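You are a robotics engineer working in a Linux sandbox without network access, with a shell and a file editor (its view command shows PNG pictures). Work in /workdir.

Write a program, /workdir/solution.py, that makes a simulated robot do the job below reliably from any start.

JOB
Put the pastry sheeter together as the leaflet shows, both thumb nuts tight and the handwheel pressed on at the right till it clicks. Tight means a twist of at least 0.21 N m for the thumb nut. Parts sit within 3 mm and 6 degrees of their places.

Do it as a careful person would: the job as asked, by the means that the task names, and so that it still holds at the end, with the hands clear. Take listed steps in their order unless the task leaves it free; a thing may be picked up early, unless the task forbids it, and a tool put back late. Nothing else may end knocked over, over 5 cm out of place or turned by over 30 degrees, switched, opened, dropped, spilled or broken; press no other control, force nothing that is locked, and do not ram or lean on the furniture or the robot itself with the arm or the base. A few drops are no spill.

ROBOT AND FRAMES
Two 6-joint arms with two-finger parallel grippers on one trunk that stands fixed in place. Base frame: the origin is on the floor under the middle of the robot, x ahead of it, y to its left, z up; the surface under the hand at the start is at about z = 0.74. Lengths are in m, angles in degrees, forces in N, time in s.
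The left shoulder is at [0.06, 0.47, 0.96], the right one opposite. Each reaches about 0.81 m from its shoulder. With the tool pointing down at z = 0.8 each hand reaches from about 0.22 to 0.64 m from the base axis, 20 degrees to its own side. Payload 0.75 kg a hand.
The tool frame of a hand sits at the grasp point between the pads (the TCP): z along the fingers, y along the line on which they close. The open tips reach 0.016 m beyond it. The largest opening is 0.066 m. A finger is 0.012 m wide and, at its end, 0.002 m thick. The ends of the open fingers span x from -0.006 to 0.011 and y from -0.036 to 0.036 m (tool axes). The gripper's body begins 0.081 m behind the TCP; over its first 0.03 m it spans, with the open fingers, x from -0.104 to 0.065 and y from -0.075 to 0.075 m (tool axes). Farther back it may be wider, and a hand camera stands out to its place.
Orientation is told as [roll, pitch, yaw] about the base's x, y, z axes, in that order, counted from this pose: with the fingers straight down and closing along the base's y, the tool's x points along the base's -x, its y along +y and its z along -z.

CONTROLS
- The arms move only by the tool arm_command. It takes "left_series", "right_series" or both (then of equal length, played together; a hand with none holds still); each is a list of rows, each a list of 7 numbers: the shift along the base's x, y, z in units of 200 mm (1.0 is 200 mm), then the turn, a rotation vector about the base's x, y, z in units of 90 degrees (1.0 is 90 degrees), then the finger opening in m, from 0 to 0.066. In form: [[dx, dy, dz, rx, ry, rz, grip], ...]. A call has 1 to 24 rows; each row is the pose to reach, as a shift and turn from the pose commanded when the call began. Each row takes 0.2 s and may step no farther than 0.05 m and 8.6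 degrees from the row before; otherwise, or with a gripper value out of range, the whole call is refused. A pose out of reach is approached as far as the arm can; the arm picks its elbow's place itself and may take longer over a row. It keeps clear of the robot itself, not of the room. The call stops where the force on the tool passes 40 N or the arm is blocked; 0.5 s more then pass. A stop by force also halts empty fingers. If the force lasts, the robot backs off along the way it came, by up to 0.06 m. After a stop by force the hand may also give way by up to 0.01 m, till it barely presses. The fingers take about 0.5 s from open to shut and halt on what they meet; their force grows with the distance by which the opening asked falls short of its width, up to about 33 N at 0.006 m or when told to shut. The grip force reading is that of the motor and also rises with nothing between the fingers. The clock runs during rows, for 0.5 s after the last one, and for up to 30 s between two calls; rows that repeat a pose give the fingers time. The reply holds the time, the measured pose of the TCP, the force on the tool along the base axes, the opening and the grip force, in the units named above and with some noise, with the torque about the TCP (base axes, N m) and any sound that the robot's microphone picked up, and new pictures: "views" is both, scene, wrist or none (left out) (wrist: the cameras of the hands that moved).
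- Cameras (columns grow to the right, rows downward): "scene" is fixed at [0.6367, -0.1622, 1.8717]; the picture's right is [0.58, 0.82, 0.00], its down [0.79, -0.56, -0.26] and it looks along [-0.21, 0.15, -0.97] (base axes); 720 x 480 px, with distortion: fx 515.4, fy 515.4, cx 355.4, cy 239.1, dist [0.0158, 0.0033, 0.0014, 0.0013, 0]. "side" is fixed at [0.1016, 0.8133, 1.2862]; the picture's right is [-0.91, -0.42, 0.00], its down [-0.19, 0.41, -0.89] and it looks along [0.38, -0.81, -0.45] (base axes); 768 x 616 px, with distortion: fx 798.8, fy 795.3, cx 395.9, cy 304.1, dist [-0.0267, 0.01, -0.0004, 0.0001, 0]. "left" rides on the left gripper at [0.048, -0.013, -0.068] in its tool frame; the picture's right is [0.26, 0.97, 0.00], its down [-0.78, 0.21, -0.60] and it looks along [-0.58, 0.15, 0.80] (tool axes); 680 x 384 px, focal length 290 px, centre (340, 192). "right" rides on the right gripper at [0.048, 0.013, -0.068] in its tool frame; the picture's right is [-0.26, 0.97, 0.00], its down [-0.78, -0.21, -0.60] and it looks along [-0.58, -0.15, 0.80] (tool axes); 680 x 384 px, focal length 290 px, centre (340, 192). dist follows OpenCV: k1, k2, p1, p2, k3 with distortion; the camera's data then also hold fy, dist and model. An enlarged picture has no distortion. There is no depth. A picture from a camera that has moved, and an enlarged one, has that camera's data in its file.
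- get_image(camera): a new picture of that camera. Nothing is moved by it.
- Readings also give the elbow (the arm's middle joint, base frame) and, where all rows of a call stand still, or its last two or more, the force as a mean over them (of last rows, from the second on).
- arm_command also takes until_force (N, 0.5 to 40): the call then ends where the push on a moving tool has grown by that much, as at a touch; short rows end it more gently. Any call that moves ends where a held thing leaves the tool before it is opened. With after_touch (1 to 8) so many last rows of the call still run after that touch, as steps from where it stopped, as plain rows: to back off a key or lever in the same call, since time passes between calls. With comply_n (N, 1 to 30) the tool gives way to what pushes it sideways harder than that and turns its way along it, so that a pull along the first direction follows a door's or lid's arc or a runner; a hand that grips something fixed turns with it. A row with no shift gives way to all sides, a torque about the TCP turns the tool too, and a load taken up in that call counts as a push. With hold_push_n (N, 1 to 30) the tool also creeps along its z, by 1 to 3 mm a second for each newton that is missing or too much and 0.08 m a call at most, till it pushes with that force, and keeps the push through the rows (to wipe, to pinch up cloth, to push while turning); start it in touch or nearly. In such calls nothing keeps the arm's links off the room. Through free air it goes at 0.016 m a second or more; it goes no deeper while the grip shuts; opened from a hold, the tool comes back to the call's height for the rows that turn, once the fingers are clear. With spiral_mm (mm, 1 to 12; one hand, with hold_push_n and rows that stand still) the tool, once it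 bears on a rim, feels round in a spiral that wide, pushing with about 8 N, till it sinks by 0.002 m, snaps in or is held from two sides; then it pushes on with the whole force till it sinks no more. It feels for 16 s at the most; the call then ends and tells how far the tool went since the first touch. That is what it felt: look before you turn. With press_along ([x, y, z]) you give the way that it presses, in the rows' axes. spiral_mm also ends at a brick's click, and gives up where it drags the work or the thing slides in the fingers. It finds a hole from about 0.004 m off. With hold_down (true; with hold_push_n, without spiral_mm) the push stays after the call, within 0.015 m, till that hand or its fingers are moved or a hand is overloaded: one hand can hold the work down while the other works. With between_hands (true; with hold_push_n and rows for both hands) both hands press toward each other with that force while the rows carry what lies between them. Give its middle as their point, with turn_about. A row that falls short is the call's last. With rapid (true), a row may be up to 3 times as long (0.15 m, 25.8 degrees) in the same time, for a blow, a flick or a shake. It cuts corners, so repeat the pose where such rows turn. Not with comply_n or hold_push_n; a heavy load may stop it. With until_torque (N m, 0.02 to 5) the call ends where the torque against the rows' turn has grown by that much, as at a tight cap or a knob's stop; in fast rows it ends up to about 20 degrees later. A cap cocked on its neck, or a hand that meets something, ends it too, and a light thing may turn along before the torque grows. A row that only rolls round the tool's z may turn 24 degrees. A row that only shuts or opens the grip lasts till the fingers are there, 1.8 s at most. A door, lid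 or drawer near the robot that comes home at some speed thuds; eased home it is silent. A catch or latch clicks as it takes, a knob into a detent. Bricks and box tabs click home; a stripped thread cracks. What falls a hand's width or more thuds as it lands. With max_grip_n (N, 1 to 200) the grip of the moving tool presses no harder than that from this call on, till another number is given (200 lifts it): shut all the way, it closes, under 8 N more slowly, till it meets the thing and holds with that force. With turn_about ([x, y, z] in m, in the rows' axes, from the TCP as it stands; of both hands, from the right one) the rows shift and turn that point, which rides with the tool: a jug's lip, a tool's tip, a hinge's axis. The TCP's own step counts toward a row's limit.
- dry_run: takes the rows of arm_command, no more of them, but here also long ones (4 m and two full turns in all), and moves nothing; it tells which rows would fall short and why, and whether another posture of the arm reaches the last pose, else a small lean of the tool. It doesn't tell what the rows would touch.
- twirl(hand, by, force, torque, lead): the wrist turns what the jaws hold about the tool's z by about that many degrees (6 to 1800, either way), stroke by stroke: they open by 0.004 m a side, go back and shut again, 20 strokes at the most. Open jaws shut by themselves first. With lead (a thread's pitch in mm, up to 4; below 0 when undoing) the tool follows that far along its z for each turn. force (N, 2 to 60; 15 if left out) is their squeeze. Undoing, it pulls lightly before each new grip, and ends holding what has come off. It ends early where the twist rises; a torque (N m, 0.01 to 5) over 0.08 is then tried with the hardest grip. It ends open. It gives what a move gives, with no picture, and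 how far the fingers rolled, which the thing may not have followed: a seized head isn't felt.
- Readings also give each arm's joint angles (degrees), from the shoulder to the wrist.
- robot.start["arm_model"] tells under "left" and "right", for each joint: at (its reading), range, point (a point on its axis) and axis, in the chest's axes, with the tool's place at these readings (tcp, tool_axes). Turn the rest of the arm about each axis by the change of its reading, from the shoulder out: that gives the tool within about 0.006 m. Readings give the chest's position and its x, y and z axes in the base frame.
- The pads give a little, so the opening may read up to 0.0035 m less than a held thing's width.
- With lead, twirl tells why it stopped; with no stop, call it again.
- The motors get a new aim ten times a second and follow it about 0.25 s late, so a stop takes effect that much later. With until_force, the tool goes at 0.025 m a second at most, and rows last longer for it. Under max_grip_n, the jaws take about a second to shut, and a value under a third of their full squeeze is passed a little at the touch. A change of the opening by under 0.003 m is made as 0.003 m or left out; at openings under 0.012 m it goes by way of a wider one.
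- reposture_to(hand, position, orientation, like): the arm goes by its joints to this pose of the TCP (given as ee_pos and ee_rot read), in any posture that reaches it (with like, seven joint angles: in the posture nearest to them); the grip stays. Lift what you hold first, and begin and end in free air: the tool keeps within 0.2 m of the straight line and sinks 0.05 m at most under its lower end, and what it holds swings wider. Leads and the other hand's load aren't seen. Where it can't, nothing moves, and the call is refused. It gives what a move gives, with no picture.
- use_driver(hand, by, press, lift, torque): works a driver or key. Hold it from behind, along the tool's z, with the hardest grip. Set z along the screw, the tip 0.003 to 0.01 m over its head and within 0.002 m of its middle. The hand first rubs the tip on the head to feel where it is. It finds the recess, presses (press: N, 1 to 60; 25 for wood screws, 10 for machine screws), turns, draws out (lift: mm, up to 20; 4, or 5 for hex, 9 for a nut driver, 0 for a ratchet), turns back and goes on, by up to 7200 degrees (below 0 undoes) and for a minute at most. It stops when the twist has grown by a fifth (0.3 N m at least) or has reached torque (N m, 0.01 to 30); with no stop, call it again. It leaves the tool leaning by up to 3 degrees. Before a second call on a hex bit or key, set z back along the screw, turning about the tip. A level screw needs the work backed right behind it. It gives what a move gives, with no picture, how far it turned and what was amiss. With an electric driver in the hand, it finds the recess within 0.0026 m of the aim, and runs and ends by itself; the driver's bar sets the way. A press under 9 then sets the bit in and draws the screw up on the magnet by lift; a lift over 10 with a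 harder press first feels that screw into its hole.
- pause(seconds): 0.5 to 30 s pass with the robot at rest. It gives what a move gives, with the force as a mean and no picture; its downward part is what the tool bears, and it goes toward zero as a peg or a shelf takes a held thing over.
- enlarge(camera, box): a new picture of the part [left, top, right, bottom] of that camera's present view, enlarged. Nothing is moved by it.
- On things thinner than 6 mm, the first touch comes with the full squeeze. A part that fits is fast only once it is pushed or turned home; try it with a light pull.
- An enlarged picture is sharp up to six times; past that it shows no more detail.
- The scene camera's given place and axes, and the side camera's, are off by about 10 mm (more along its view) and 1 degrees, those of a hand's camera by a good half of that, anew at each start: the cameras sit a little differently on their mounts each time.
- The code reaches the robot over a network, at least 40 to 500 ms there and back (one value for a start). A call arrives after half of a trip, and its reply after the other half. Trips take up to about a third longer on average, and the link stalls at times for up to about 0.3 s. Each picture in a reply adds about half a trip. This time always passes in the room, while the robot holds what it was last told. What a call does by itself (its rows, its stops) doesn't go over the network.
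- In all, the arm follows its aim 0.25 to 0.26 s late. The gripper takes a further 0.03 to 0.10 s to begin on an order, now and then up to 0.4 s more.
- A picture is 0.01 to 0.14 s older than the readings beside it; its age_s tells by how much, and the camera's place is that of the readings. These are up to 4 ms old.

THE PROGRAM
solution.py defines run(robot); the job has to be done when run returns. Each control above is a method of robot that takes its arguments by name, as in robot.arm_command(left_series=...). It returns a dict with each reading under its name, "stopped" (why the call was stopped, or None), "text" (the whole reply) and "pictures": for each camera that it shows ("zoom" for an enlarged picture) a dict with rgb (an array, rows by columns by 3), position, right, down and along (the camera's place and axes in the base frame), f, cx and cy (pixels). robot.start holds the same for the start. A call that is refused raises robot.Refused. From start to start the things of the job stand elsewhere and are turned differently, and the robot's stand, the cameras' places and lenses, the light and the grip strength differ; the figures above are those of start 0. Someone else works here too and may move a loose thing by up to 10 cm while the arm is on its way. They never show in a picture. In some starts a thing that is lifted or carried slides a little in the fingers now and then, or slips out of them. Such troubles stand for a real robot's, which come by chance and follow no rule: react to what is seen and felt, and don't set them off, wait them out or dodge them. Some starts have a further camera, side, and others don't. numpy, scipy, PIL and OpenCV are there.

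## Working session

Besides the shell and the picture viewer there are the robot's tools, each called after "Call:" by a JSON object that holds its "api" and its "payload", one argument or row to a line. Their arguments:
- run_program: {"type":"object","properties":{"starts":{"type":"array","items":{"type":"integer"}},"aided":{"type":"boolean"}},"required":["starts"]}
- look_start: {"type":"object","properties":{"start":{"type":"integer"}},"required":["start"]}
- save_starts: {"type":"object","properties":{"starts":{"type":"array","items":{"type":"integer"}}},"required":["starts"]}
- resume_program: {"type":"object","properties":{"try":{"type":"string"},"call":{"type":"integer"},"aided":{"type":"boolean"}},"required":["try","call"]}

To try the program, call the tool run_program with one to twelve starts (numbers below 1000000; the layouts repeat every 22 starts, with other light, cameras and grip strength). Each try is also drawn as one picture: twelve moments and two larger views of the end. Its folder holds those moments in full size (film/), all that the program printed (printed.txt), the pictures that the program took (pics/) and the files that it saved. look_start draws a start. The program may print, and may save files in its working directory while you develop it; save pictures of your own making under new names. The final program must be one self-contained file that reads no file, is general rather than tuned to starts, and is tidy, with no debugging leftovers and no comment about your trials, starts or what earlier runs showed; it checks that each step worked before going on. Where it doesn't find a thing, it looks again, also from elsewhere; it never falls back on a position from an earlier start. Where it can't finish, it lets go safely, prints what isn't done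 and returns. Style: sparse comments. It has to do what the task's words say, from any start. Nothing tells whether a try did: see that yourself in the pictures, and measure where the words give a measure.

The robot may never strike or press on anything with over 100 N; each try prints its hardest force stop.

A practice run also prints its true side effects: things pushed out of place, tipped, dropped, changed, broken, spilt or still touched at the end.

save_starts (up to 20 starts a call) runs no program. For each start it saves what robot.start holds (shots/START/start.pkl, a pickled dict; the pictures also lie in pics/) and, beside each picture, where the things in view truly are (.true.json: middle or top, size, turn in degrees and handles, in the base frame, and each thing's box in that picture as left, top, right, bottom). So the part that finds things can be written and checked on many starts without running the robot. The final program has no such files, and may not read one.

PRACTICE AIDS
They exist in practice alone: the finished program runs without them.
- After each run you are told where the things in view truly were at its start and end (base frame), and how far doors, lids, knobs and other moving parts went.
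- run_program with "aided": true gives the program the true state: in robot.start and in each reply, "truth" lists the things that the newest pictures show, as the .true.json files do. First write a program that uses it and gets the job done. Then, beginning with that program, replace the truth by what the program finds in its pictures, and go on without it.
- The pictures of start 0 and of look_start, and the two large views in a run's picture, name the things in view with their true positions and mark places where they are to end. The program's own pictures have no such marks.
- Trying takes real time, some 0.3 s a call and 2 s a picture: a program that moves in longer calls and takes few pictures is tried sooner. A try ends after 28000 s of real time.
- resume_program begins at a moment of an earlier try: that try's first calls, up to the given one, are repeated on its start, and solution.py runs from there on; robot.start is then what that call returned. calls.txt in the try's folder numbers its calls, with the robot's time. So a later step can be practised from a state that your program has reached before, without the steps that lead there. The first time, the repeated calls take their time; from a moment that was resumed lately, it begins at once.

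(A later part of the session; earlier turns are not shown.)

```bash
cd /workdir && cat src/60_arm.py
```

```text
# ---------------------------------------------------------------- one arm

class Trouble(Exception):
    """A step did not go as planned."""


class Arm:
    """Moves the tool to world poses, making up for the sag and dead band of each joint."""

    BAND = np.array([0.19, 0.5, 0.41, 0.15, 0.22, 0.2]) * DEG
    JITTER = np.array([0.1, 0.15, 0.22, 0.15, 0.19, 0.19]) * DEG
    DROOP = np.array([0, 0.185, 0.102, 0.75, 0.4, 0]) * DEG
    YIELD = np.array([0.37, 0.15, 0.2, 0.7, 0.6, 1.5]) * DEG
    STALL = 13.0
    PARKED = np.array([-30, -40, 130, 0, 65, 0]) * DEG

    def __init__(self, robot, side, base):
        start = robot.start
        self.robot, self.side, self.chain = robot, side, Chain(start, side)
        self.nominal = inv(read_pose(start, side)) @ camera_pose(start['pictures'][side])
        self.model = Calibration(self.chain, base, self.nominal)
        self.view, self.heard = View(start['pictures'][side]), []
        self._read(start)
        self.aim, self.grip = self.q.copy(), WIDE
        self.sag, self.band = np.zeros((2, 6))
        self.unsure = np.array([np.eye(2) * (0.5 * j) ** 2 for j in self.JITTER])
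        self.fix, self.load, self.width, self.adrift = np.eye(4), None, 0, True

    def _read(self, reply):
        q = np.array(reply[self.side + '_joint angles'])[JOINTS] * DEG
        finer = self.chain.solve(read_pose(reply, self.side), q)
        self.q = q if finer is None or np.abs(finer - q).max() > 2 * DEG else finer
        self.opening, self.reply = reply[self.side + '_opening'], reply
        self.heard += [line for line in reply.get('text', '').splitlines() if line.startswith('heard')]

    @property
    def clicked(self):
        return any(word in line for line in self.heard for word in ('snap', 'click'))

    @property
    def tool(self):
        return self.fix @ self.model.tool(self.q)

    @property
    def parked(self):
        return np.abs(self.q - self.PARKED).max() < 8 * DEG

    @property
    def weight(self):
        return self.load.kind.weight if self.load else 0.0

    @property
    def shoulder(self):
        return apply(self.model.base, self.chain.points[1])

    def burden(self, qs, weight):
        """The torque on the shoulder in each posture, with that weight in the hand."""
        qs = np.atleast_2d(qs) + self.model.bias
        wrist, tool = np.moveaxis(self.chain.carry(qs, np.outer((-0.2, 0), Z)) - self.chain.points[1], 1, 0)[..., :2]
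        return (2.65 * np.sin(qs[:, 1] + 11 * DEG) + 9.6 * norm(wrist, axis=1)
                + (2.9 + weight) * (tool * unit(wrist)).sum(1))

    def postures(self, poses, weight=0.0):
        """Readings for many tool poses, and the cost of working in each; inf where it can't."""
        q, bend = self.chain.postures(inv(self.fix @ self.model.base) @ poses)
        q = q - self.model.bias
        reserve = self.STALL - self.burden(q, max(weight, self.weight))
        strain = np.array([(55 - bend / DEG) / 20, (30 - q[:, 4] / DEG) / 12, (np.abs(q[:, 3]) / DEG - 70) / 30,
                           (20 - self.chain.slack(q) / DEG) / 10, (bend / DEG - 115) / 10, (26 - bend / DEG) / 5,
                           (2.4 - reserve) / 0.6])
        able = (bend > 10 * DEG) & (q[:, 4] > 10 * DEG) & (np.abs(q[:, 3]) < 125 * DEG) \
            & (self.chain.slack(q) > 4 * DEG) & (reserve > 0.2)
        near = able & (apply(inv(self.model.base), poses[:, :3, 3])[:, 0] < 0.34)
        if near.any():
            able[near] = ~self.barred(q[near])
        return q, np.where(able, (np.maximum(strain, 0) ** 2).sum(0), np.inf)

    def barred(self, qs):
        """Which postures the robot refuses for bringing the hand too close to its trunk."""
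        points = self.chain.carry(qs, OPEN_HAND)
        return ((points[..., 0] < 0.182) & (np.abs(points[..., 1]) < 0.604) & (points[..., 2] < 0.834)).any(1)

    def forearm(self, T):
        """Points under the forearm when the tool is at T."""
        wrist, shoulder = apply(T, -0.2 * Z), self.shoulder
        beside = 0.03 * unit(np.cross(Z, shoulder - wrist))
        line = wrist + np.outer(np.arange(0, 0.3, 0.012), unit(shoulder - wrist)) - 0.035 * Z
        return np.vstack([line - beside, line, line + beside])

    def outline(self, T, opening):
        """Points all over the hand, its load and the forearm."""
        points = [apply(T, hand_points(opening)), self.forearm(T)]
        if self.load:
            points.append(apply(T @ self.load.T, self.load.kind.skin))
        return np.vstack(points)

    def send(self, aims, grips, **options):
        """Plays commanded joint angles and openings, a row each."""
        aims, grips = list(aims), list(grips)
        while aims:
            origin, steps = self.chain.forward(self.aim)[0], [np.zeros(6)]
            while len(steps) <= min(len(aims), 24) and norm(steps[-1][3:]) < 150 * DEG:
                k = len(steps) - 1
                step = offset(self.chain.forward(aims[k])[0], origin)
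                if norm((step - steps[k])[3:]) < 8.5 * DEG and norm((step - steps[k])[:3]) < 0.049:
                    steps.append(step)
                else:
                    aims.insert(k, (aims[k] + (aims[k - 1] if k else self.aim)) / 2)
                    grips.insert(k, grips[k])
            rows = [[*map(float, s[:3] / 0.2), *map(float, s[3:] / (90 * DEG)), float(np.clip(g, 0, WIDE))]
                    for s, g in zip(steps[1:], grips)]
            self._read(self.robot.arm_command(**{self.side + '_series': rows}, **options))
            self.aim, self.grip = aims[len(rows) - 1], grips[len(rows) - 1]
            aims, grips = aims[len(rows):], grips[len(rows):]
            torques(self) #DBG
            if self.reply['stopped']:
                self.aim = self.q.copy()
                raise Trouble(f'the {self.side} arm was stopped: {self.reply["stopped"]}')

    def synchronise(self):
        """Makes the robot's commanded pose known again; rows are steps from it."""
        aim = self.q - self.play(self.q)[0] + self.sag
        T = self.chain.forward(aim)[0]
        angles = Rotation.from_matrix(T[:3, :3] @ DOWN).as_euler('xyz', degrees=True)
        try:
            self._read(self.robot.reposture_to(hand=self.side, position=T[:3, 3].tolist(),
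                                               orientation=angles.tolist(), like=np.insert(aim / DEG, 2, 0).tolist()))
        except self.robot.Refused:
            return
        self.aim, self.sag, self.adrift = aim, np.zeros(6), False

    def play(self, q):
        """How far the joints hang from their commands in this posture, and their dead bands."""
        T, points, axes = self.chain.forward(q)

        def torque(place, weight, joints):
            return (axes * np.cross(place - points, -weight * Z)).sum(1) * (np.arange(6) < joints)

        own = (torque(0.35 * points[1] + 0.65 * points[2], 7.7, 2) + torque((points[2] + points[4]) / 2, 7.3, 3)
               + torque(apply(T, -0.135 * Z), 8.8, 5))
        load = torque(apply(T @ self.load.T, self.load.shape.centre), self.load.kind.weight, 6) if self.load else 0
        drag = 0.08 * DEG * np.abs(own + load) * (np.arange(6) == 1)
        return self.sag + self.DROOP * own + self.YIELD * load, self.band + self.BAND + drag

    def leads(self, path, pace):
        """The commands that pull the joints along a path of readings, and the way each last moved."""
        aims, ways = [self.aim], None
        for a, b in zip(path, path[1:]):
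            way = np.sign(b - a) * (np.abs(b - a) > 0.35 * self.JITTER)
            if ways is None or (way != ways).any():
                sag, band = self.play(a)
                aims += self._divide(aims[-1], a - sag + 0.8 * way * band, 0.04)
            sag, band = self.play(b)
            aims += self._divide(aims[-1], b - sag + way * band, pace)
            ways = way
        return aims[1:], ways

    def _divide(self, a, b, pace):
        poses = [self.chain.forward(q)[0] for q in np.linspace(a, b, 5)]
        steps = np.array([offset(B, A) for A, B in zip(poses, poses[1:])])
        rows = 4 * max(norm(steps[:, :3], axis=1).max() / pace, norm(steps[:, 3:], axis=1).max() / (7.8 * DEG))
        # Near its limit the shoulder lifts only slowly.
        reserve = self.STALL - self.burden(np.linspace(a, b, 5), self.weight).max()
        if reserve < 2.6:
            rows = max(rows, (a[1] - b[1]) / (0.45 * DEG * max(reserve, 0.7)))
        return list(np.linspace(a, b, int(rows) + 2)[1:])

    def follow(self, path, pace, grip=None, free=True):
        """Goes through the readings in path; a free move, with no contact, teaches the friction model."""
        before, last = self.q, path[-2] if len(path) > 1 else self.q
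        aims, ways = self.leads([self.q, *path], pace)
        aims += aims[-1:] * 2 * (pace > 0.015)
        self.send(aims, [self.grip if grip is None else grip] * len(aims))
        moves(self, before, path, aims, ways, free) #DBG
        if free:
            self._learn(ways * ((path[-1] - last) * ways > 2 * self.JITTER), np.abs(self.q - before).max())

    def stroke(self, path, opening):
        """Opens, goes back along a close-set path of readings, grips and follows it."""
        aims, grips = [], []
        for leg, grip in ((path[::-1], opening), (path, 0)):
            rows = [aims[-1] if aims else self.aim]
            for a, b in zip(leg, leg[1:]):
                sag, band = self.play(b)
                rows.append(b - sag + np.sign(b - a) * band)
            aims += rows + rows[-1:] * (grip > 0)
            grips += [grip] * (len(aims) - len(grips))
        self.send(aims, grips)

    def press(self, T, force):
        """Bears on something with the fingertips while the tool stays at T: each joint is led by its share."""
        q = self.trace([T])[-1]
        tool, points, axes = self.chain.forward(q + self.model.bias)
        torque = (axes * np.cross(apply(tool, TIP) - points, force @ self.model.base[:3, :3])).sum(1)
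        sag, band = self.play(q)
        aims = self._divide(self.aim, q - sag + np.tanh(3 * torque) * band + self.YIELD * torque, 0.01)
        self.send(aims + aims[-1:], [self.grip] * (len(aims) + 1))
        log('  press', force, 'torque', torque, 'lead', (self.aim - self.q + sag) / DEG) #DBG

    def wrench(self, point):
        """The force on the tool and its torque about a world point; both include the joints' friction."""
        R = self.model.base[:3, :3]
        force = R @ self.reply[self.side + '_contact_force']
        return force, R @ self.reply[self.side + '_moment'] + np.cross(self.tool[:3, 3] - point, force)

    def _learn(self, ways, travel):
        self.unsure += (min(travel / (60 * DEG), 1) * 0.25 + 0.05) ** 2 * self.JITTER[:, None, None] ** 2 * np.eye(2)
        sag, band = self.play(self.q)
        surprises = self.q - self.aim - sag + ways * band
        if (np.abs(surprises) > 5 * self.JITTER + band * (ways == 0)).any():
            log('  adrift', surprises / DEG) #DBG
            self.adrift = True
        if np.abs(surprises).max() > 4 * DEG:
            self.synchronise()
            raise Trouble(f'the {self.side} arm fell short')
        surprises = np.clip(surprises, -3 * self.JITTER, 3 * self.JITTER)
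        for i in np.flatnonzero(ways):
            h = np.array([1, -ways[i]])
            gain = self.unsure[i] @ h / (h @ self.unsure[i] @ h + self.JITTER[i] ** 2)
            self.sag[i] += gain[0] * surprises[i]
            self.band[i] = np.clip(self.band[i] + gain[1] * surprises[i], -0.5 * self.BAND[i], self.BAND[i])
            self.unsure[i] -= np.outer(gain, h @ self.unsure[i])

    def readings(self, T, near):
        q = self.model.joints(inv(self.fix) @ T, near)
        if q is None or self.chain.slack(q) < 2 * DEG or np.abs(q - near).max() > 40 * DEG:
            raise Trouble(f'the {self.side} arm cannot go straight there')
        return q

    def trace(self, poses):
        """Readings along straight lines from the tool through the poses."""
        path, last = [self.q], self.tool
        for T in poses:
            step = offset(T, last)
            count = int(max(norm(step[:3]) / 0.02, norm(step[3:]) / (7 * DEG))) + 1
            for share in np.arange(1, count + 1) / count:
                path.append(self.readings(moved(last, step * share), path[-1]))
            last = T
        return path[1:]

    def line(self, *poses, pace=0.011, grip=None, free=True):
        self.follow(self.trace(poses), pace, grip, free)

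    def reach(self, T, tolerance, tries=3, grip=None):
        """Goes straight to T through free air and corrects until it is within tolerance."""
        for _ in range(tries):
            error = offset(T, self.tool)
            if norm(error[:3]) + 0.03 * norm(error[3:]) < tolerance and grip in (None, self.grip):
                break
            self.line(T, grip=grip)
        return norm(offset(T, self.tool)[:3])

    def travel(self, goal, terrain, grip=None):
        """Swings to the readings goal, rising at the shoulder as far as the obstacles ask."""
        self.fix = np.eye(4)
        opening = max(self.opening, grip or 0)
        up = -np.eye(6)[1] * DEG
        count = int(np.abs(goal - self.q).max() / (2.5 * DEG)) + 3
        shares, lifts = np.linspace(0, 1, count), np.zeros(count)
        for k, share in enumerate(shares):
            q = self.q + share * (goal - self.q)
            spare = min(0.012, 0.02 * np.abs(goal - self.q).max() * min(share, 1 - share) / (6 * DEG) - 0.008)
            while (terrain.headroom(self.outline(self.model.tool(q), opening))[-1] < spare
                   or share > 0 and self.barred(q[None])[0]):
                q, lifts[k] = q + 1.5 * up, lifts[k] + 1.5
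                if lifts[k] > 60:
                    raise Trouble(f'no free way for the {self.side} arm')
        lifts = np.maximum(lifts, np.maximum(np.r_[lifts[1:], 0], np.r_[0, lifts[:-1]]))
        ramps = np.array([(a, b) for a in range(0, 64, 1) for b in range(0, 64, 1)])
        fits = (ramps[:, :1] + np.outer(ramps[:, 1] - ramps[:, 0], shares) >= lifts).all(1)
        first, last = min(ramps[fits], key=lambda r: r @ r)
        path = [self.q + first * up] * (2 if first else 0) + [goal + last * up] * (2 if last else 0)
        self.follow(path + [goal], 0.04, grip)
        if self.adrift:
            self.synchronise()

    def go(self, T, terrain, grip=None):
        self.fix = np.eye(4)
        q, cost = self.postures(T[None])
        if np.isinf(cost[0]):
            raise Trouble(f'out of reach for the {self.side} arm')
        self.travel(self.model.joints(T, q[0]) if cost[0] < 1 else q[0], terrain, grip)

    def above(self, T, terrain, margin=-1):
        """The tool's pose T, raised until the hand and its load are clear by that margin."""
        return moved(T, Z * max(0.002 - terrain.headroom(self.outline(T, self.opening))[margin], 0))

    def hover(self, T, terrain):
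        """Goes as far above T as clears the obstacles, or as far as the arm reaches."""
        self.fix = np.eye(4)
        poses = np.linspace(self.above(T, terrain), T, 8)
        self.go(poses[np.isfinite(self.postures(poses)[1]).argmax()], terrain)

    def spans(self, width):
        return max(width - 4.5 * MM, 0.8 * MM) < self.opening < width + 2.5 * MM

        self.send([self.aim] * 2, [opening] * 2)

    def take(self, load, width):
        """Notes what the fingers hold: a part with its pose in the tool's frame, or None."""
        self.load, self.width = load, width
        self.unsure[:, 0, 0] += (0.4 * self.JITTER) ** 2

    def load_box(self):
        """World points of the held part, as far as it is near the fingers."""
        points = apply(self.load.T, self.load.kind.skin)
        return apply(self.tool, points[norm(points - TIP, axis=1) < 0.06])

    def riders(self):
        back = inv(self.model.mount)
        bodies = [Body(finger_shape(self.opening), back, 'fingers', 1.5 * MM)]
        return bodies + ([Body(self.load.shape, back @ self.load.T, 'load', 1.5 * MM)] if self.load else [])

    def links(self):
        """The hand and the forearm, for what they hide from other cameras."""
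        elbow, wrist = apply(self.model.base, self.chain.forward(self.q + self.model.bias)[1][2::2])
        return [Body(finger_shape(self.opening), self.tool, 'fingers', 3 * MM), Body(PALM, self.tool, 'palm', 7 * MM),
                Body(FOREARM, pose(wrist, swing(Z, elbow - wrist)), 'forearm', 7 * MM)]

    def shoot(self, *targets):
        """A picture from the hand, and a closer one of each group of world points."""
        picture = self.robot.get_image(camera=self.side)['pictures'][self.side]
        q = self.chain.solve(camera_pose(picture) @ inv(self.nominal), self.q)
        self.q = self.q if q is None else q
        shot = Shot(self.tool @ self.model.mount, [View(picture)], self.riders())
        for points in targets:
            shot.views += close_up(self.robot, self.side, shot, points)
        return shot

    def sight(self, shot, landmarks, others, fresh=False):
        """Finds the camera among the landmarks and corrects the arm's model; returns the points seen."""
        shot.T = self.tool @ self.model.mount
        doubt = self.model.doubt(self.q)
        slopes = lever(shot.T, np.zeros(3))[:3]
        wrong = np.sqrt(np.linalg.eigvalsh(slopes @ doubt @ slopes.T)[-1])
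        prior = np.linalg.inv(doubt * 1.5 + np.diag(np.repeat([1.0 * MM, 0.3 * DEG], 3) ** 2))
        if wrong > 2 * MM or fresh:
            located = search(shot, [shot], landmarks, others, prior, np.clip(wrong / 6, 1.5 * MM, 4 * MM))
        else:
            located = fit(shot, [shot], landmarks, others, 2.5 * MM, prior)
        log(f'  sight {self.side} wrong {wrong/MM:.1f} score {located.score:.2f} n {located.count}', #DBG
            offset(shot.T, self.model.camera(self.q)) / UNITS) #DBG
        keep('sight', shot, landmarks, others) #DBG
        if located.score < 0.4 or located.count < 40:
            shot.T = self.tool @ self.model.mount
            return 0
        if not self.load:
            self.model.learn(self.q, located)
        self.fix = shot.T @ inv(self.model.camera(self.q))
        return located.count


def close_up(robot, camera, shot, points):
    """An enlarged view that shows the world points, unless it would show hardly more detail."""
    wide = shot.views[0]
    uv = np.clip(wide.project(apply(inv(shot.T), points)), 0, wide.size)
    share = max(((np.ptp(uv, axis=0) + 24) / wide.size).max(), 0.2)
    if share > 0.7:
        return []
    half = share * wide.size / 2
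    centre = np.clip((uv.min(0) + uv.max(0)) / 2, half, wide.size - half)
    box = [int(round(v)) for v in (*(centre - half), *(centre + half))]
    return [View(robot.enlarge(camera=camera, box=box)['pictures']['zoom'])]
```

```bash
cd /workdir && cat src/85_plan.py
```

```text
# ---------------------------------------------------------------- choosing grasps

HOVER, REGRASP = 0.045, 7.0
CRAMPED = [np.inf, 5, 1.2, 0.2, 0]


def backed_off(tools):
    """Tool poses drawn back from a grasp, half along the fingers and half upwards."""
    tools = np.array(tools)
    tools[..., :3, 3] += HOVER * unit(Z - tools[..., :3, 2])
    return tools


def room(terrain, T, width):
    """How cramped the open hand is at T and on its way there, and the opening that suits."""
    out = backed_off(T)[:3, 3] - T[:3, 3]
    best, shut = (np.inf, 0), apply(T, hand_points(width)[:2 * len(FINGER_POINTS)])
    for spare, penalty in ((13 * MM, 0), (6 * MM, 0.7)):
        opening = min(width + spare, WIDE)
        if best[0] > penalty:
            hand = apply(T, hand_points(opening))
            level = terrain.clearance(np.vstack([hand, shut, hand[::2] + 0.25 * out, hand[1::2] + 0.6 * out]))
            if level and terrain.clearance(hand[::2] + out) > 2:
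                best = min(best, (CRAMPED[level] + penalty, opening))
    return best


def blindness(arm, kind, grasp):
    """How uncertain the hand's camera leaves the ends of a part that is held by this grasp."""
    if arm not in grasp.doubts:
        fingers = Body(finger_shape(grasp.width), inv(arm.model.mount), margin=2.5 * MM)
        shot = Shot(grasp.T @ arm.model.mount, [arm.view], [fingers])
        P, t = shot.visible(arm.view, Body(kind.shape, pose()), (), 3)
        keep = arm.view.contains(arm.view.project(apply(inv(shot.T), P)), 15)
        sight = P[keep] - shot.T[:3, 3]
        g = unit(np.cross(t[keep], sight)) * arm.view.f / norm(sight, axis=1, keepdims=True)
        J = np.hstack([g, np.cross(P[keep], g)]) / 3
        covariance = np.linalg.inv(J.T @ J + gripped(pose(), grasp.T, 1))
        slopes = [lever(pose(), end)[:3] for end in kind.ends]
        grasp.doubts[arm] = np.sqrt(max(np.linalg.eigvalsh(A @ covariance @ A.T)[-1] for A in slopes))
    return grasp.doubts[arm]


class Station:
    """A pose of a part, and what it costs each arm to hold it there by each grasp.

    The costs leave out the obstacles until refine has been called."""

    def __init__(self, kind, T, grasps, arms, seat=None, askew=0.8):
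        self.grasps, self.arms, self.seat, self.exact = grasps, arms, seat, False
        poses = T @ (seat.turns if seat else kind.twins)
        tools = poses[:, None] @ np.array([g.T for g in grasps])
        twin, self.index = np.nonzero((tools[..., 2, 2] < -0.25) & (np.abs(tools[..., 2, 1]) < askew))
        tools = tools[twin, self.index]
        floor = 0 if T[2, 3] > 0 and beyond_mat(T[:3, 3])[0] < -0.05 else BENCH
        above = (tools[:, 2, :3] @ HAND_CORNERS.T).min(1) + tools[:, 2, 3] > floor
        self.poses, self.tools, self.index = poses[twin[above]], tools[above], self.index[above]
        stops = [self.tools, backed_off(self.tools)]
        if seat:
            stops[1] = pose(-seat.way * (seat.gates[0] + 0.02)) @ self.tools
        self.strain = np.full((len(arms), len(self.tools)), np.inf)
        if len(self.tools):
            lean = (np.arccos(np.clip(-self.tools[:, 2, 2], -1, 1)) / (45 * DEG)) ** 2
            for i, arm in enumerate(arms):
                self.strain[i] = arm.postures(np.vstack(stops), kind.weight)[1].reshape(len(stops), -1).max(0)
            self.strain = self.strain * (1 if seat else 0.6) + 0.4 * lean + (seat.awkwardness(self.poses) if seat else 0)
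        self.openings, self.releases = np.zeros((2, len(self.tools)))
        self._tabulate()

    def _tabulate(self):
        self.costs = np.full((len(self.arms), len(self.grasps)), np.inf)
        for costs, strain in zip(self.costs, self.strain):
            np.minimum.at(costs, self.index, strain)

    def refine(self, terrain, failures=()):
        for arm, tool in failures:
            alike = np.abs(np.einsum('nij,ij->nj', self.tools[:, :3, 1:3], tool[:3, 1:3])).min(1)
            self.strain[self.arms.index(arm)] += 4 * alike ** 12
        rises = np.unique(np.array([0.1, 0.5, 1]) * self.seat.drop) if self.seat else [0]
        for k in np.flatnonzero(np.isfinite(self.strain).any(0)):
            best = np.inf
            for rise in rises:
                if best > 100 * rise:
                    T = moved(self.tools[k], -self.seat.way * rise) if rise else self.tools[k]
                    cost, opening = room(terrain, T, self.grasps[self.index[k]].width)
                    if cost + 100 * rise < best:
                        best, self.openings[k], self.releases[k] = cost + 100 * rise, opening, rise
            for strain, arm in zip(self.strain, self.arms):
                strain[k] += best if terrain.clearance(arm.forearm(self.tools[k])) == 4 else np.inf
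                if self.seat and self.seat.kind.long and np.isfinite(strain[k]):
                    strain[k] += 0.7 * np.log(max(blindness(arm, self.seat.kind, self.grasps[self.index[k]]) / MM, 1)) ** 2
        self.exact = True
        self._tabulate()
        return self

    def hold(self, arm, grasp):
        k = np.where(self.index == grasp, self.strain[arm], np.inf).argmin()
        return Hold(self.poses[k], self.tools[k], self.openings[k], self.releases[k], self.seat)


class Hold:
    """Where a part is taken or left, how wide the fingers open there, and how early they let go."""

    def __init__(self, T, tool, opening, release, seat):
        self.T, self.tool, self.opening, self.release, self.seat = T, tool, opening, release, seat


class Move:
    """The first leg of a route, along which a part is taken and left at holds in turn."""

    def __init__(self, arm, grasp, holds, cost):
        self.arm, self.grasp, self.holds, self.cost = arm, grasp, holds, cost
        self.start, self.end = holds[:2]


def set_down_poses(place, part, ignore):
    """Poses in which the part can be left on free stretches of the mat, where both arms get near."""
    kind, cell = part.kind, 5
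    free = Terrain(place.bodies(part, *ignore) + [LEAFLET] + place.reserved).heights[1, ::cell, ::cell] < 0
    spare = cv2.distanceTransform(free.astype(np.uint8), cv2.DIST_L2, 5) * cell * MM
    xy = (np.mgrid[:free.shape[0], :free.shape[1]].transpose(1, 2, 0) * cell + CORNER) * MM
    inside = np.minimum(xy - np.array([MAT_X[0], MAT_Y[0]]) * MM, np.array([MAT_X[1], MAT_Y[1]]) * MM - xy).min(-1)
    spare[inside < (0.006 if kind.small else -0.02)] = 0
    far = np.array([norm(xy - arm.shoulder[:2], axis=-1) for arm in place.arms])
    rests = kind.rests[:3] if kind.small else kind.rests[:1] if part.T[2, 2] > 0.5 else kind.rests[::2]
    for heading in [h for rest in rests for h in kind.headings(rest, 12)]:
        foot = np.zeros((61, 61), np.uint8)
        foot[tuple(np.round(apply(heading, kind.skin)[:, :2] / (cell * MM)).astype(int).T + 30)] = 1
        gap = np.minimum(cv2.erode(spare, foot), 0.045)
        vacant = (gap > 0.009) & (inside > 0.02)
        for rating, count, apart in ((far.max(0) - 2 * gap, 7, 0.035), (np.abs(far - 0.5).min(0) - 3 * gap, 4, 0.12)):
            for _ in range(count):
                if vacant.any():
                    spot = xy[vacant][rating[vacant].argmin()]
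                    vacant &= norm(xy - spot, axis=-1) > apart
                    yield pose([*spot, 0]) @ heading


def plan(place, part, seat, holder=None, ignore=()):
    """The next move that brings the part towards its seat, by way of the mat if need be, or None.

    Without a seat the part is only put aside. With a holder it is in that arm's hand already."""
    kind, arms, terrain = part.kind, place.arms, place.terrain(part, *ignore)
    grasps = kind.grasps + ([Grasp(inv(holder.load.T), holder.width, 0)] if holder else [])
    grip, never = np.array([g.cost for g in grasps]), np.full((len(arms), len(grasps)), np.inf)
    goal = seat and Station(kind, seat.T, grasps, arms, seat).refine(terrain, seat.failures)
    if holder:
        start, first = None, never.copy()
        first[arms.index(holder), -1] = 0
    else:
        start = Station(kind, part.T, grasps, arms).refine(terrain, part.failures)
        first = start.costs + grip
    spots = []
    if np.isfinite(first).any() and (not goal or (first + goal.costs).min() > first.min() + (grip + goal.costs).min() + REGRASP):
        spots = [Station(kind, T, grasps, arms, askew=0.2 if goal else 0.3) for T in set_down_poses(place, part, ignore)]
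    while True:
        tables = np.array([s.costs for s in spots] + [never])
        to_go, lying = [goal.costs if goal else never], []
        for _ in range(3):
            lying.append((tables + grip + (to_go[-1] if goal else 0)).min((1, 2)) + REGRASP)
            to_go.append(np.minimum(to_go[-1], (tables + lying[-1][:, None, None]).min(0)))
        total = first + to_go[-1]
        if np.isinf(total.min()):
            return None
        arm, grasp = held = np.unravel_index(total.argmin(), total.shape)
        route = [(start, held)]
        for k in (2, 1, 0):
            if to_go[k + 1][held] < to_go[k][held]:
                spot = (tables[:, held[0], held[1]] + lying[k]).argmin()
                route.append((spots[spot], held))
                held = np.unravel_index((tables[spot] + grip + (to_go[k] if goal else 0)).argmin(), total.shape)
                route.append((spots[spot], held))
        if all(station.exact for station, _ in route[1:]):
            holds = [station and station.hold(*how) for station, how in route + [(goal, held)]]
            move = Move(arms[arm], grasps[grasp], holds, total.min())
            log(f' plan {seat.label if seat else kind.name + " aside"}: {move.arm.side} g{grasp} w{move.grasp.width/MM:.0f} cost {move.cost:.1f} via {len(route) // 2}', [round(float(s.costs[h]), 1) for s, h in route + [(goal, held)] if s], #DBG
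                'tilt', [round(np.degrees(np.arccos(-(h.T @ move.grasp.T)[2, 2]))) for h in (move.start, move.end) if h], #DBG
                f'open {move.end.opening/MM:.0f} rel {move.end.release/MM:.0f}', tell(move.end.T) if route[1:] else '') #DBG
            return move
        for spot, _ in route[1:]:
            if not spot.exact:
                spot.refine(terrain)


def make_room(place, part, seat, limit):
    """A loose part that bars a route cheaper than limit, and the move that puts it aside."""
    others = [p for p in place.parts if not p.seat and p is not part and p.kind.holder is None]
    wanted = plan(place, part, seat, ignore=others)
    if wanted:
        points = np.vstack([apply(h.tool, hand_points(h.opening)) for h in wanted.holds]
                           + [apply(h.T, part.kind.skin) for h in wanted.holds[1:-1:2]])
        others = [p for p in others if Terrain([p]).clearance(points[points[:, 2] > -5 * MM]) < 4]
        place.reserved = [Body(shape, T) for h in wanted.holds
                          for shape, T in ((part.shape, h.T), (PALM, h.tool), (finger_shape(WIDE), h.tool))]
        for other in others if wanted.cost + 3 * len(others) < limit else ():
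            if move := plan(place, other, None):
                return other, move
    place.reserved = []
    return None, None


def pressing_pose(place, wheel):
    """The arm and its tool pose that set the shut fingertips on the middle of the wheel most stiffly."""
    angles = np.array(list(itertools.product(range(-45, 46, 15), range(35, 81, 5), range(0, 360, 15))))
    tools = np.tile(np.eye(4), (len(angles), 1, 1))
    tools[:, :3, :3] = Rotation.from_euler('ZXZ', angles, True).as_matrix() @ DOWN
    tools[:, :3, 3] = apply(wheel.T, -8 * MM * Y) - tools[:, :3, :3] @ TIP
    terrain, hand, best = place.terrain(wheel), hand_points(0), (np.inf, None, None)
    for arm in place.arms:
        arm.fix = np.eye(4)
        costs = np.maximum(*(arm.postures(pose(y * Y) @ tools)[1] for y in (-0.05, 0.01))) + 4 * (1 - tools[:, 1, 2] ** 2)
        for k in np.argsort(costs):
            if costs[k] >= best[0]:
                break
            points = apply(tools[k], hand[hand[:, 2] < 8 * MM])
            level = min(terrain.clearance(points), (wheel.distance(points).min() > MARGINS).sum())
            if terrain.clearance(arm.forearm(tools[k])) == 4 and costs[k] + CRAMPED[level] < best[0]:
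                best = costs[k] + CRAMPED[level], arm, tools[k]
                log(' pressing', arm.side, angles[k], f'{costs[k]:.1f} level {level}') #DBG
    if best[1] is None:
        raise Trouble('no hand can press on the handwheel')
    return best[1:]


def widest_stroke(place, nut, seat):
    """The arm and its tool poses that turn a seated nut farthest clockwise, leaning least."""
    terrain, best = place.terrain(nut), (-np.inf, None, None)
    for arm, tilt in itertools.product(place.arms, range(-60, 66, 5)):
        arm.fix = np.eye(4)
        grasp = at(0, 0, 12.5, turn(Y * tilt * DEG) @ DOWN) @ at(-3, 0, -10)
        tools = np.array([seat.T @ inv(spin) @ grasp for spin in spins(Z, 48)] * 2)
        q, cost = arm.postures(tools)
        cost = np.maximum(cost, arm.postures(pose(0.03 * Z) @ tools)[1])
        for k in np.flatnonzero(cost[:48] < 4):
            if terrain.clearance(apply(tools[k], hand_points(0.042))) < 2 or terrain.clearance(arm.forearm(tools[k])) < 4:
                cost[k::48] = np.inf
        for first, count in itertools.product(range(48), range(8, 12)):
            run = slice(first, first + count)
            pace = np.abs(np.diff(q[run], axis=0)).max() / (7.5 * DEG)
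            if cost[run].max() < 4 and pace < 2.5:
                rating = 4 * np.log(count) - cost[run].max() - pace - (tilt / 40) ** 2 - (tilt < 0)
                best = max(best, (rating, arm, tools[run]), key=lambda b: b[0])
    if best[1] is None:
        raise Trouble(f'no hand can turn the {seat.label}')
    log(f' stroke {best[1].side} {best[0]:.1f} n {len(best[2])} tilt', round(np.degrees(np.arccos(-best[2][0][2, 2]))), 'cam up', best[2][0][2, 0] > 0) #DBG
    return best[1:]
```

```bash
cd /workdir && cat src/88_handling.py
```

```text
# ---------------------------------------------------------------- taking and leaving parts

class Handling(Workplace):

    def loose(self, kind):
        return [p for p in self.parts if p.kind is kind and not p.seat]

    def find(self, *kinds):
        """Looks for the missing parts of these kinds, first from the fixed camera and then from the hands."""
        self.hunt(self.overview(), 'scene', self.kinds.values())
        for x, y in itertools.product((-0.14, 0.07), (0.36, 0.12, -0.12, -0.36)):
            if not any(map(self.missing, kinds)):
                break
            arm = self.look_at(np.array([x, y, 0]), (0.28, 0.4))
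            if arm:
                self.hunt(arm.shoot(), arm.side, self.kinds.values())

    def look_at(self, place, distances=(0.17, 0.26), rating=lambda camera: -2 * camera[2, 2]):
        """Brings a free hand's camera to bear on a place from the pose that rates best. Returns that arm."""
        views = [(rating(camera) - 0.3 * cost - 0.3 * arm.parked, arm, q) for arm in self.arms if not arm.load
                 for q, cost, camera in self.viewpoints(arm, place, distances, 0.05)]
        if not views:
            return None
        _, arm, q = max(views, key=lambda v: v[0])
        self.take_turn(arm)
        arm.travel(q, self.terrain(), WIDE)
        return arm

    def recheck(self, arm, part):
        """Looks at a loose part from close by, and finds it again if it has moved a little."""
        kind, place = part.kind, part.centre
        shot = arm.shoot(around(place, min(kind.shape.radius, 0.06) + 0.006))
        others = self.bodies(part)
        located = search(part, [shot], [part], others, resting(part, 3 * MM, 3 * DEG, 2 * MM), 0.8 * MM, 800, 2, 4)
        if located.score < 0.65 and kind.long:
            located = search(part, [shot], [part], others, resting(part, 10 * MM, 6 * DEG, 2 * MM), 1.2 * MM, 3000, 4, 4)
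        merit, rank = appraise(shot, part, located, others, 0.75)
        log(f' recheck {part.name} {located.score:.2f} {merit:.2f} n {located.count}', tell(part.T), 'by', (part.centre - place) / MM) #DBG
        if merit < 0.6 or kind.small and place[2] < 0.03:
            other = identify(shot, kind, place, 0.016 if kind.small else 0.04, others, 0.7)
            log(f'   identify {other[1]:.2f} rank {other[0]:.2f} vs {rank:.2f}', other[2] and tell(other[2].T)) #DBG
            if other[0] > 1.03 * rank:
                merit, part.T = other[1], other[2].T
        keep('recheck', shot, [part], others) #DBG
        if merit < 0.42:
            self.parts.remove(part)
            raise Trouble(f'the {kind.name} is no longer where it was')

    def approach(self, part, seat, move):
        """Brings a hand near the part. Returns the move, or another that suits the part's true pose."""
        for _ in range(4):
            if not move:
                break
            self.take_turn(move.arm)
            near, terrain = backed_off(move.start.tool), self.terrain()
            part.failures.append((move.arm, move.start.tool))
            move.arm.go(near, terrain, WIDE if terrain.clearance(apply(near, hand_points(WIDE))) == 4 else move.start.opening)
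            part.failures.pop()
            self.recheck(move.arm, part)
            T, angle = part.kind.likeness(part.T, move.start.T)
            shift = norm(offset(T @ move.grasp.T, move.start.tool)[:3])
            if angle < 12 * DEG and shift < 8 * MM:
                cramped, move.start.opening = room(self.terrain(part), T @ move.grasp.T, move.grasp.width)
                if cramped < 3 or shift < 2 * MM and np.isfinite(cramped):
                    move.start.T = T
                    return move
            move = plan(self, part, seat)
        raise Trouble(f'the {part.name} keeps eluding the hand')

    def pick(self, part, move):
        arm, T = move.arm, move.start.T @ move.grasp.T
        part.failures.append((arm, T))
        arm.set_grip(move.start.opening)
        arm.line(moved(T, 0.7 * offset(backed_off(T), T)), moved(T, 1.0 * MM * Z))
        miss = arm.reach(T, 2.2 * MM, 4)
        log(f' at grasp', offset(arm.tool, T) / UNITS) #DBG
        if miss < 3.5 * MM:
            arm.set_grip(0)
        log(f' shut {arm.opening/MM:.1f} of {move.grasp.width/MM:.1f} force', arm.reply[arm.side + '_gripper_force'], offset(arm.tool, T) / UNITS) #DBG
        if miss >= 3.5 * MM or not arm.spans(move.grasp.width):
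            arm.set_grip(max(move.start.opening, min(arm.opening + 6 * MM, WIDE)))
            arm.line(backed_off(T))
            raise Trouble(f'the fingers missed the {part.name}')
        self.parts.remove(part)
        load = inv(arm.tool) @ move.start.T
        load[1, 3] -= (inv(arm.tool) @ T)[1, 3]
        arm.take(Part(part.kind, load), move.grasp.width)
        lifted = arm.above(moved(arm.tool, 0.04 * Z), self.terrain(), 1)
        arm.line(lifted, free=False)
        self.feel(arm, arm.shoot(arm.load_box()))
        return arm

    def fetch(self, seat):
        """Picks up a part for the seat, first one that lies askew in it. Returns the arm that holds it."""
        self.reserved = []
        if self.missing(seat.kind):
            self.find(seat.kind)
        if not self.loose(seat.kind):
            raise Trouble(f'no {seat.kind.name} is in sight')
        part = min(self.loose(seat.kind), key=lambda p: (norm(p.centre[:2] - seat.T[:2, 3]) > 0.04, p.tries // 2, -p.centre[1]))
        part.tries += 1
        move = plan(self, part, seat)
        if not move and (arm := self.look_at(part.centre)):
            self.recheck(arm, part)
            move = plan(self, part, seat)
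        if not move or move.cost > 3 * REGRASP:
            other, aside = make_room(self, part, seat, move.cost if move else np.inf)
            if other:
                return self.pick(other, self.approach(other, None, aside))
        if not move:
            raise Trouble(f'no grasp takes the {part.name} to its place')
        return self.pick(part, self.approach(part, seat, move))

    def feel(self, arm, shot, settled=False):
        """Finds how the part sits between the fingers. Returns how far it has shifted."""
        if arm.opening < 0.8 * MM:
            raise Trouble(f'the {arm.load.name} has slipped out')
        tool = shot.T @ inv(arm.model.mount)
        part, shots = Part(arm.load.kind, tool @ arm.load.T), [Shot(shot.T, shot.views, shot.riders[:1])]
        if part.kind.long and norm(part.centre[:2]) < 0.12:
            shots.append(self.witness(arm))
        start, best = part.T, None
        for slip, grain, count in ((0, 0.55, 300), (1, 0.7, 600), (4, 1.4, 1800), (8, 2, 3000)):
            part.T = start
            located = search(part, shots, [part], self.bodies(), gripped(start, tool, slip, settled), grain * MM, count, 2, 4)
            if best is None or located.evidence > best.evidence + 7 * slip ** 0.5 + 0.015 * best.count:
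                best = located
            if slip and best.score > max(0.65, arm.load.score - 0.1):
                break
        part.T = best.T
        log(f' feel {best.score:.2f} n {best.count} slip {slip}', offset(inv(tool) @ best.T, arm.load.T) / UNITS, 'sd', np.sqrt(np.diag(np.linalg.inv(best.information))) / UNITS) #DBG
        for s, tag in zip(shots, ('feel', 'witness')): keep(tag, s, [part], self.bodies()) #DBG
        if best.score < 0.3 and (best.count > 100 or not part.kind.long):
            raise Trouble(f'the {part.name} cannot be made out in the hand')
        arm.load.T, arm.load.score = inv(tool) @ best.T, best.score
        return norm(apply(best.T @ inv(start) @ tool, -0.07 * Z) - apply(tool, -0.07 * Z))

    def feel_steady(self, arm, shot):
        if self.feel(arm, shot, True) > 7 * MM:
            raise Trouble(f'the {arm.load.name} has shifted in the fingers')

    def let_go(self, arm, opening):
        """Opens the fingers and draws the hand back. Returns the part."""
        part = Part(arm.load.kind, arm.tool @ arm.load.T)
        here = arm.tool
        arm.line(here, free=False)
        arm.set_grip(opening)
        arm.take(None, 0)
        self.parts.append(part)
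        arm.line(backed_off(here), free=False)
        return part

    def set_down(self, arm, move=None):
        """Leaves the load on the mat, where the move ends or else where that is easiest."""
        move = move or plan(self, arm.load, None, arm)
        if not move:
            raise Trouble(f'there is no room to leave the {arm.load.name}')
        hold = move.end
        arm.hover(moved(hold.T @ inv(arm.load.T), 0.025 * Z), self.terrain())
        self.feel_steady(arm, arm.shoot(arm.load_box()))
        T = hold.T @ inv(arm.load.T)
        arm.reach(moved(T, 6 * MM * Z), 1.5 * MM, 2)
        arm.line(moved(T, -4 * MM * Z), pace=0.004, free=False)
        log(' set down', offset(arm.tool, T) / UNITS) #DBG
        part = self.let_go(arm, hold.opening)
        part.T = pose(part.T[:3, 3] * [1, 1, 0] + hold.T[2, 3] * Z, hold.T[:3, :3])

    def recover(self):
        """Draws the hands up into free air after trouble, and sees what they still hold."""
        for arm in self.arms:
            arm.adrift = True
            if arm.load and not arm.spans(arm.width):
                arm.set_grip(0)
                if arm.opening < 0.8 * MM:
                    arm.take(None, 0)
                arm.width = arm.opening + 0.8 * MM
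            if not arm.load and arm.opening > arm.grip + 4 * MM:
                arm.set_grip(arm.opening + 8 * MM)
            if not arm.parked:
                clear = arm.above(arm.tool, self.terrain(), 2)
                if clear[2, 3] > arm.tool[2, 3]:
                    arm.line(clear, free=False)
            if arm.load:
                self.feel(arm, arm.shoot(arm.load_box()), True)

    def stand_back(self):
        """Sets down whatever is still held and parks both arms."""
        for attempt in range(4):
            try:
                if attempt:
                    self.recover()
                for arm in self.arms:
                    if arm.load:
                        self.set_down(arm)
                return self.take_turn(None)
            except (Trouble, self.robot.Refused) as trouble:
                print(f'While standing back: {trouble}.')
```

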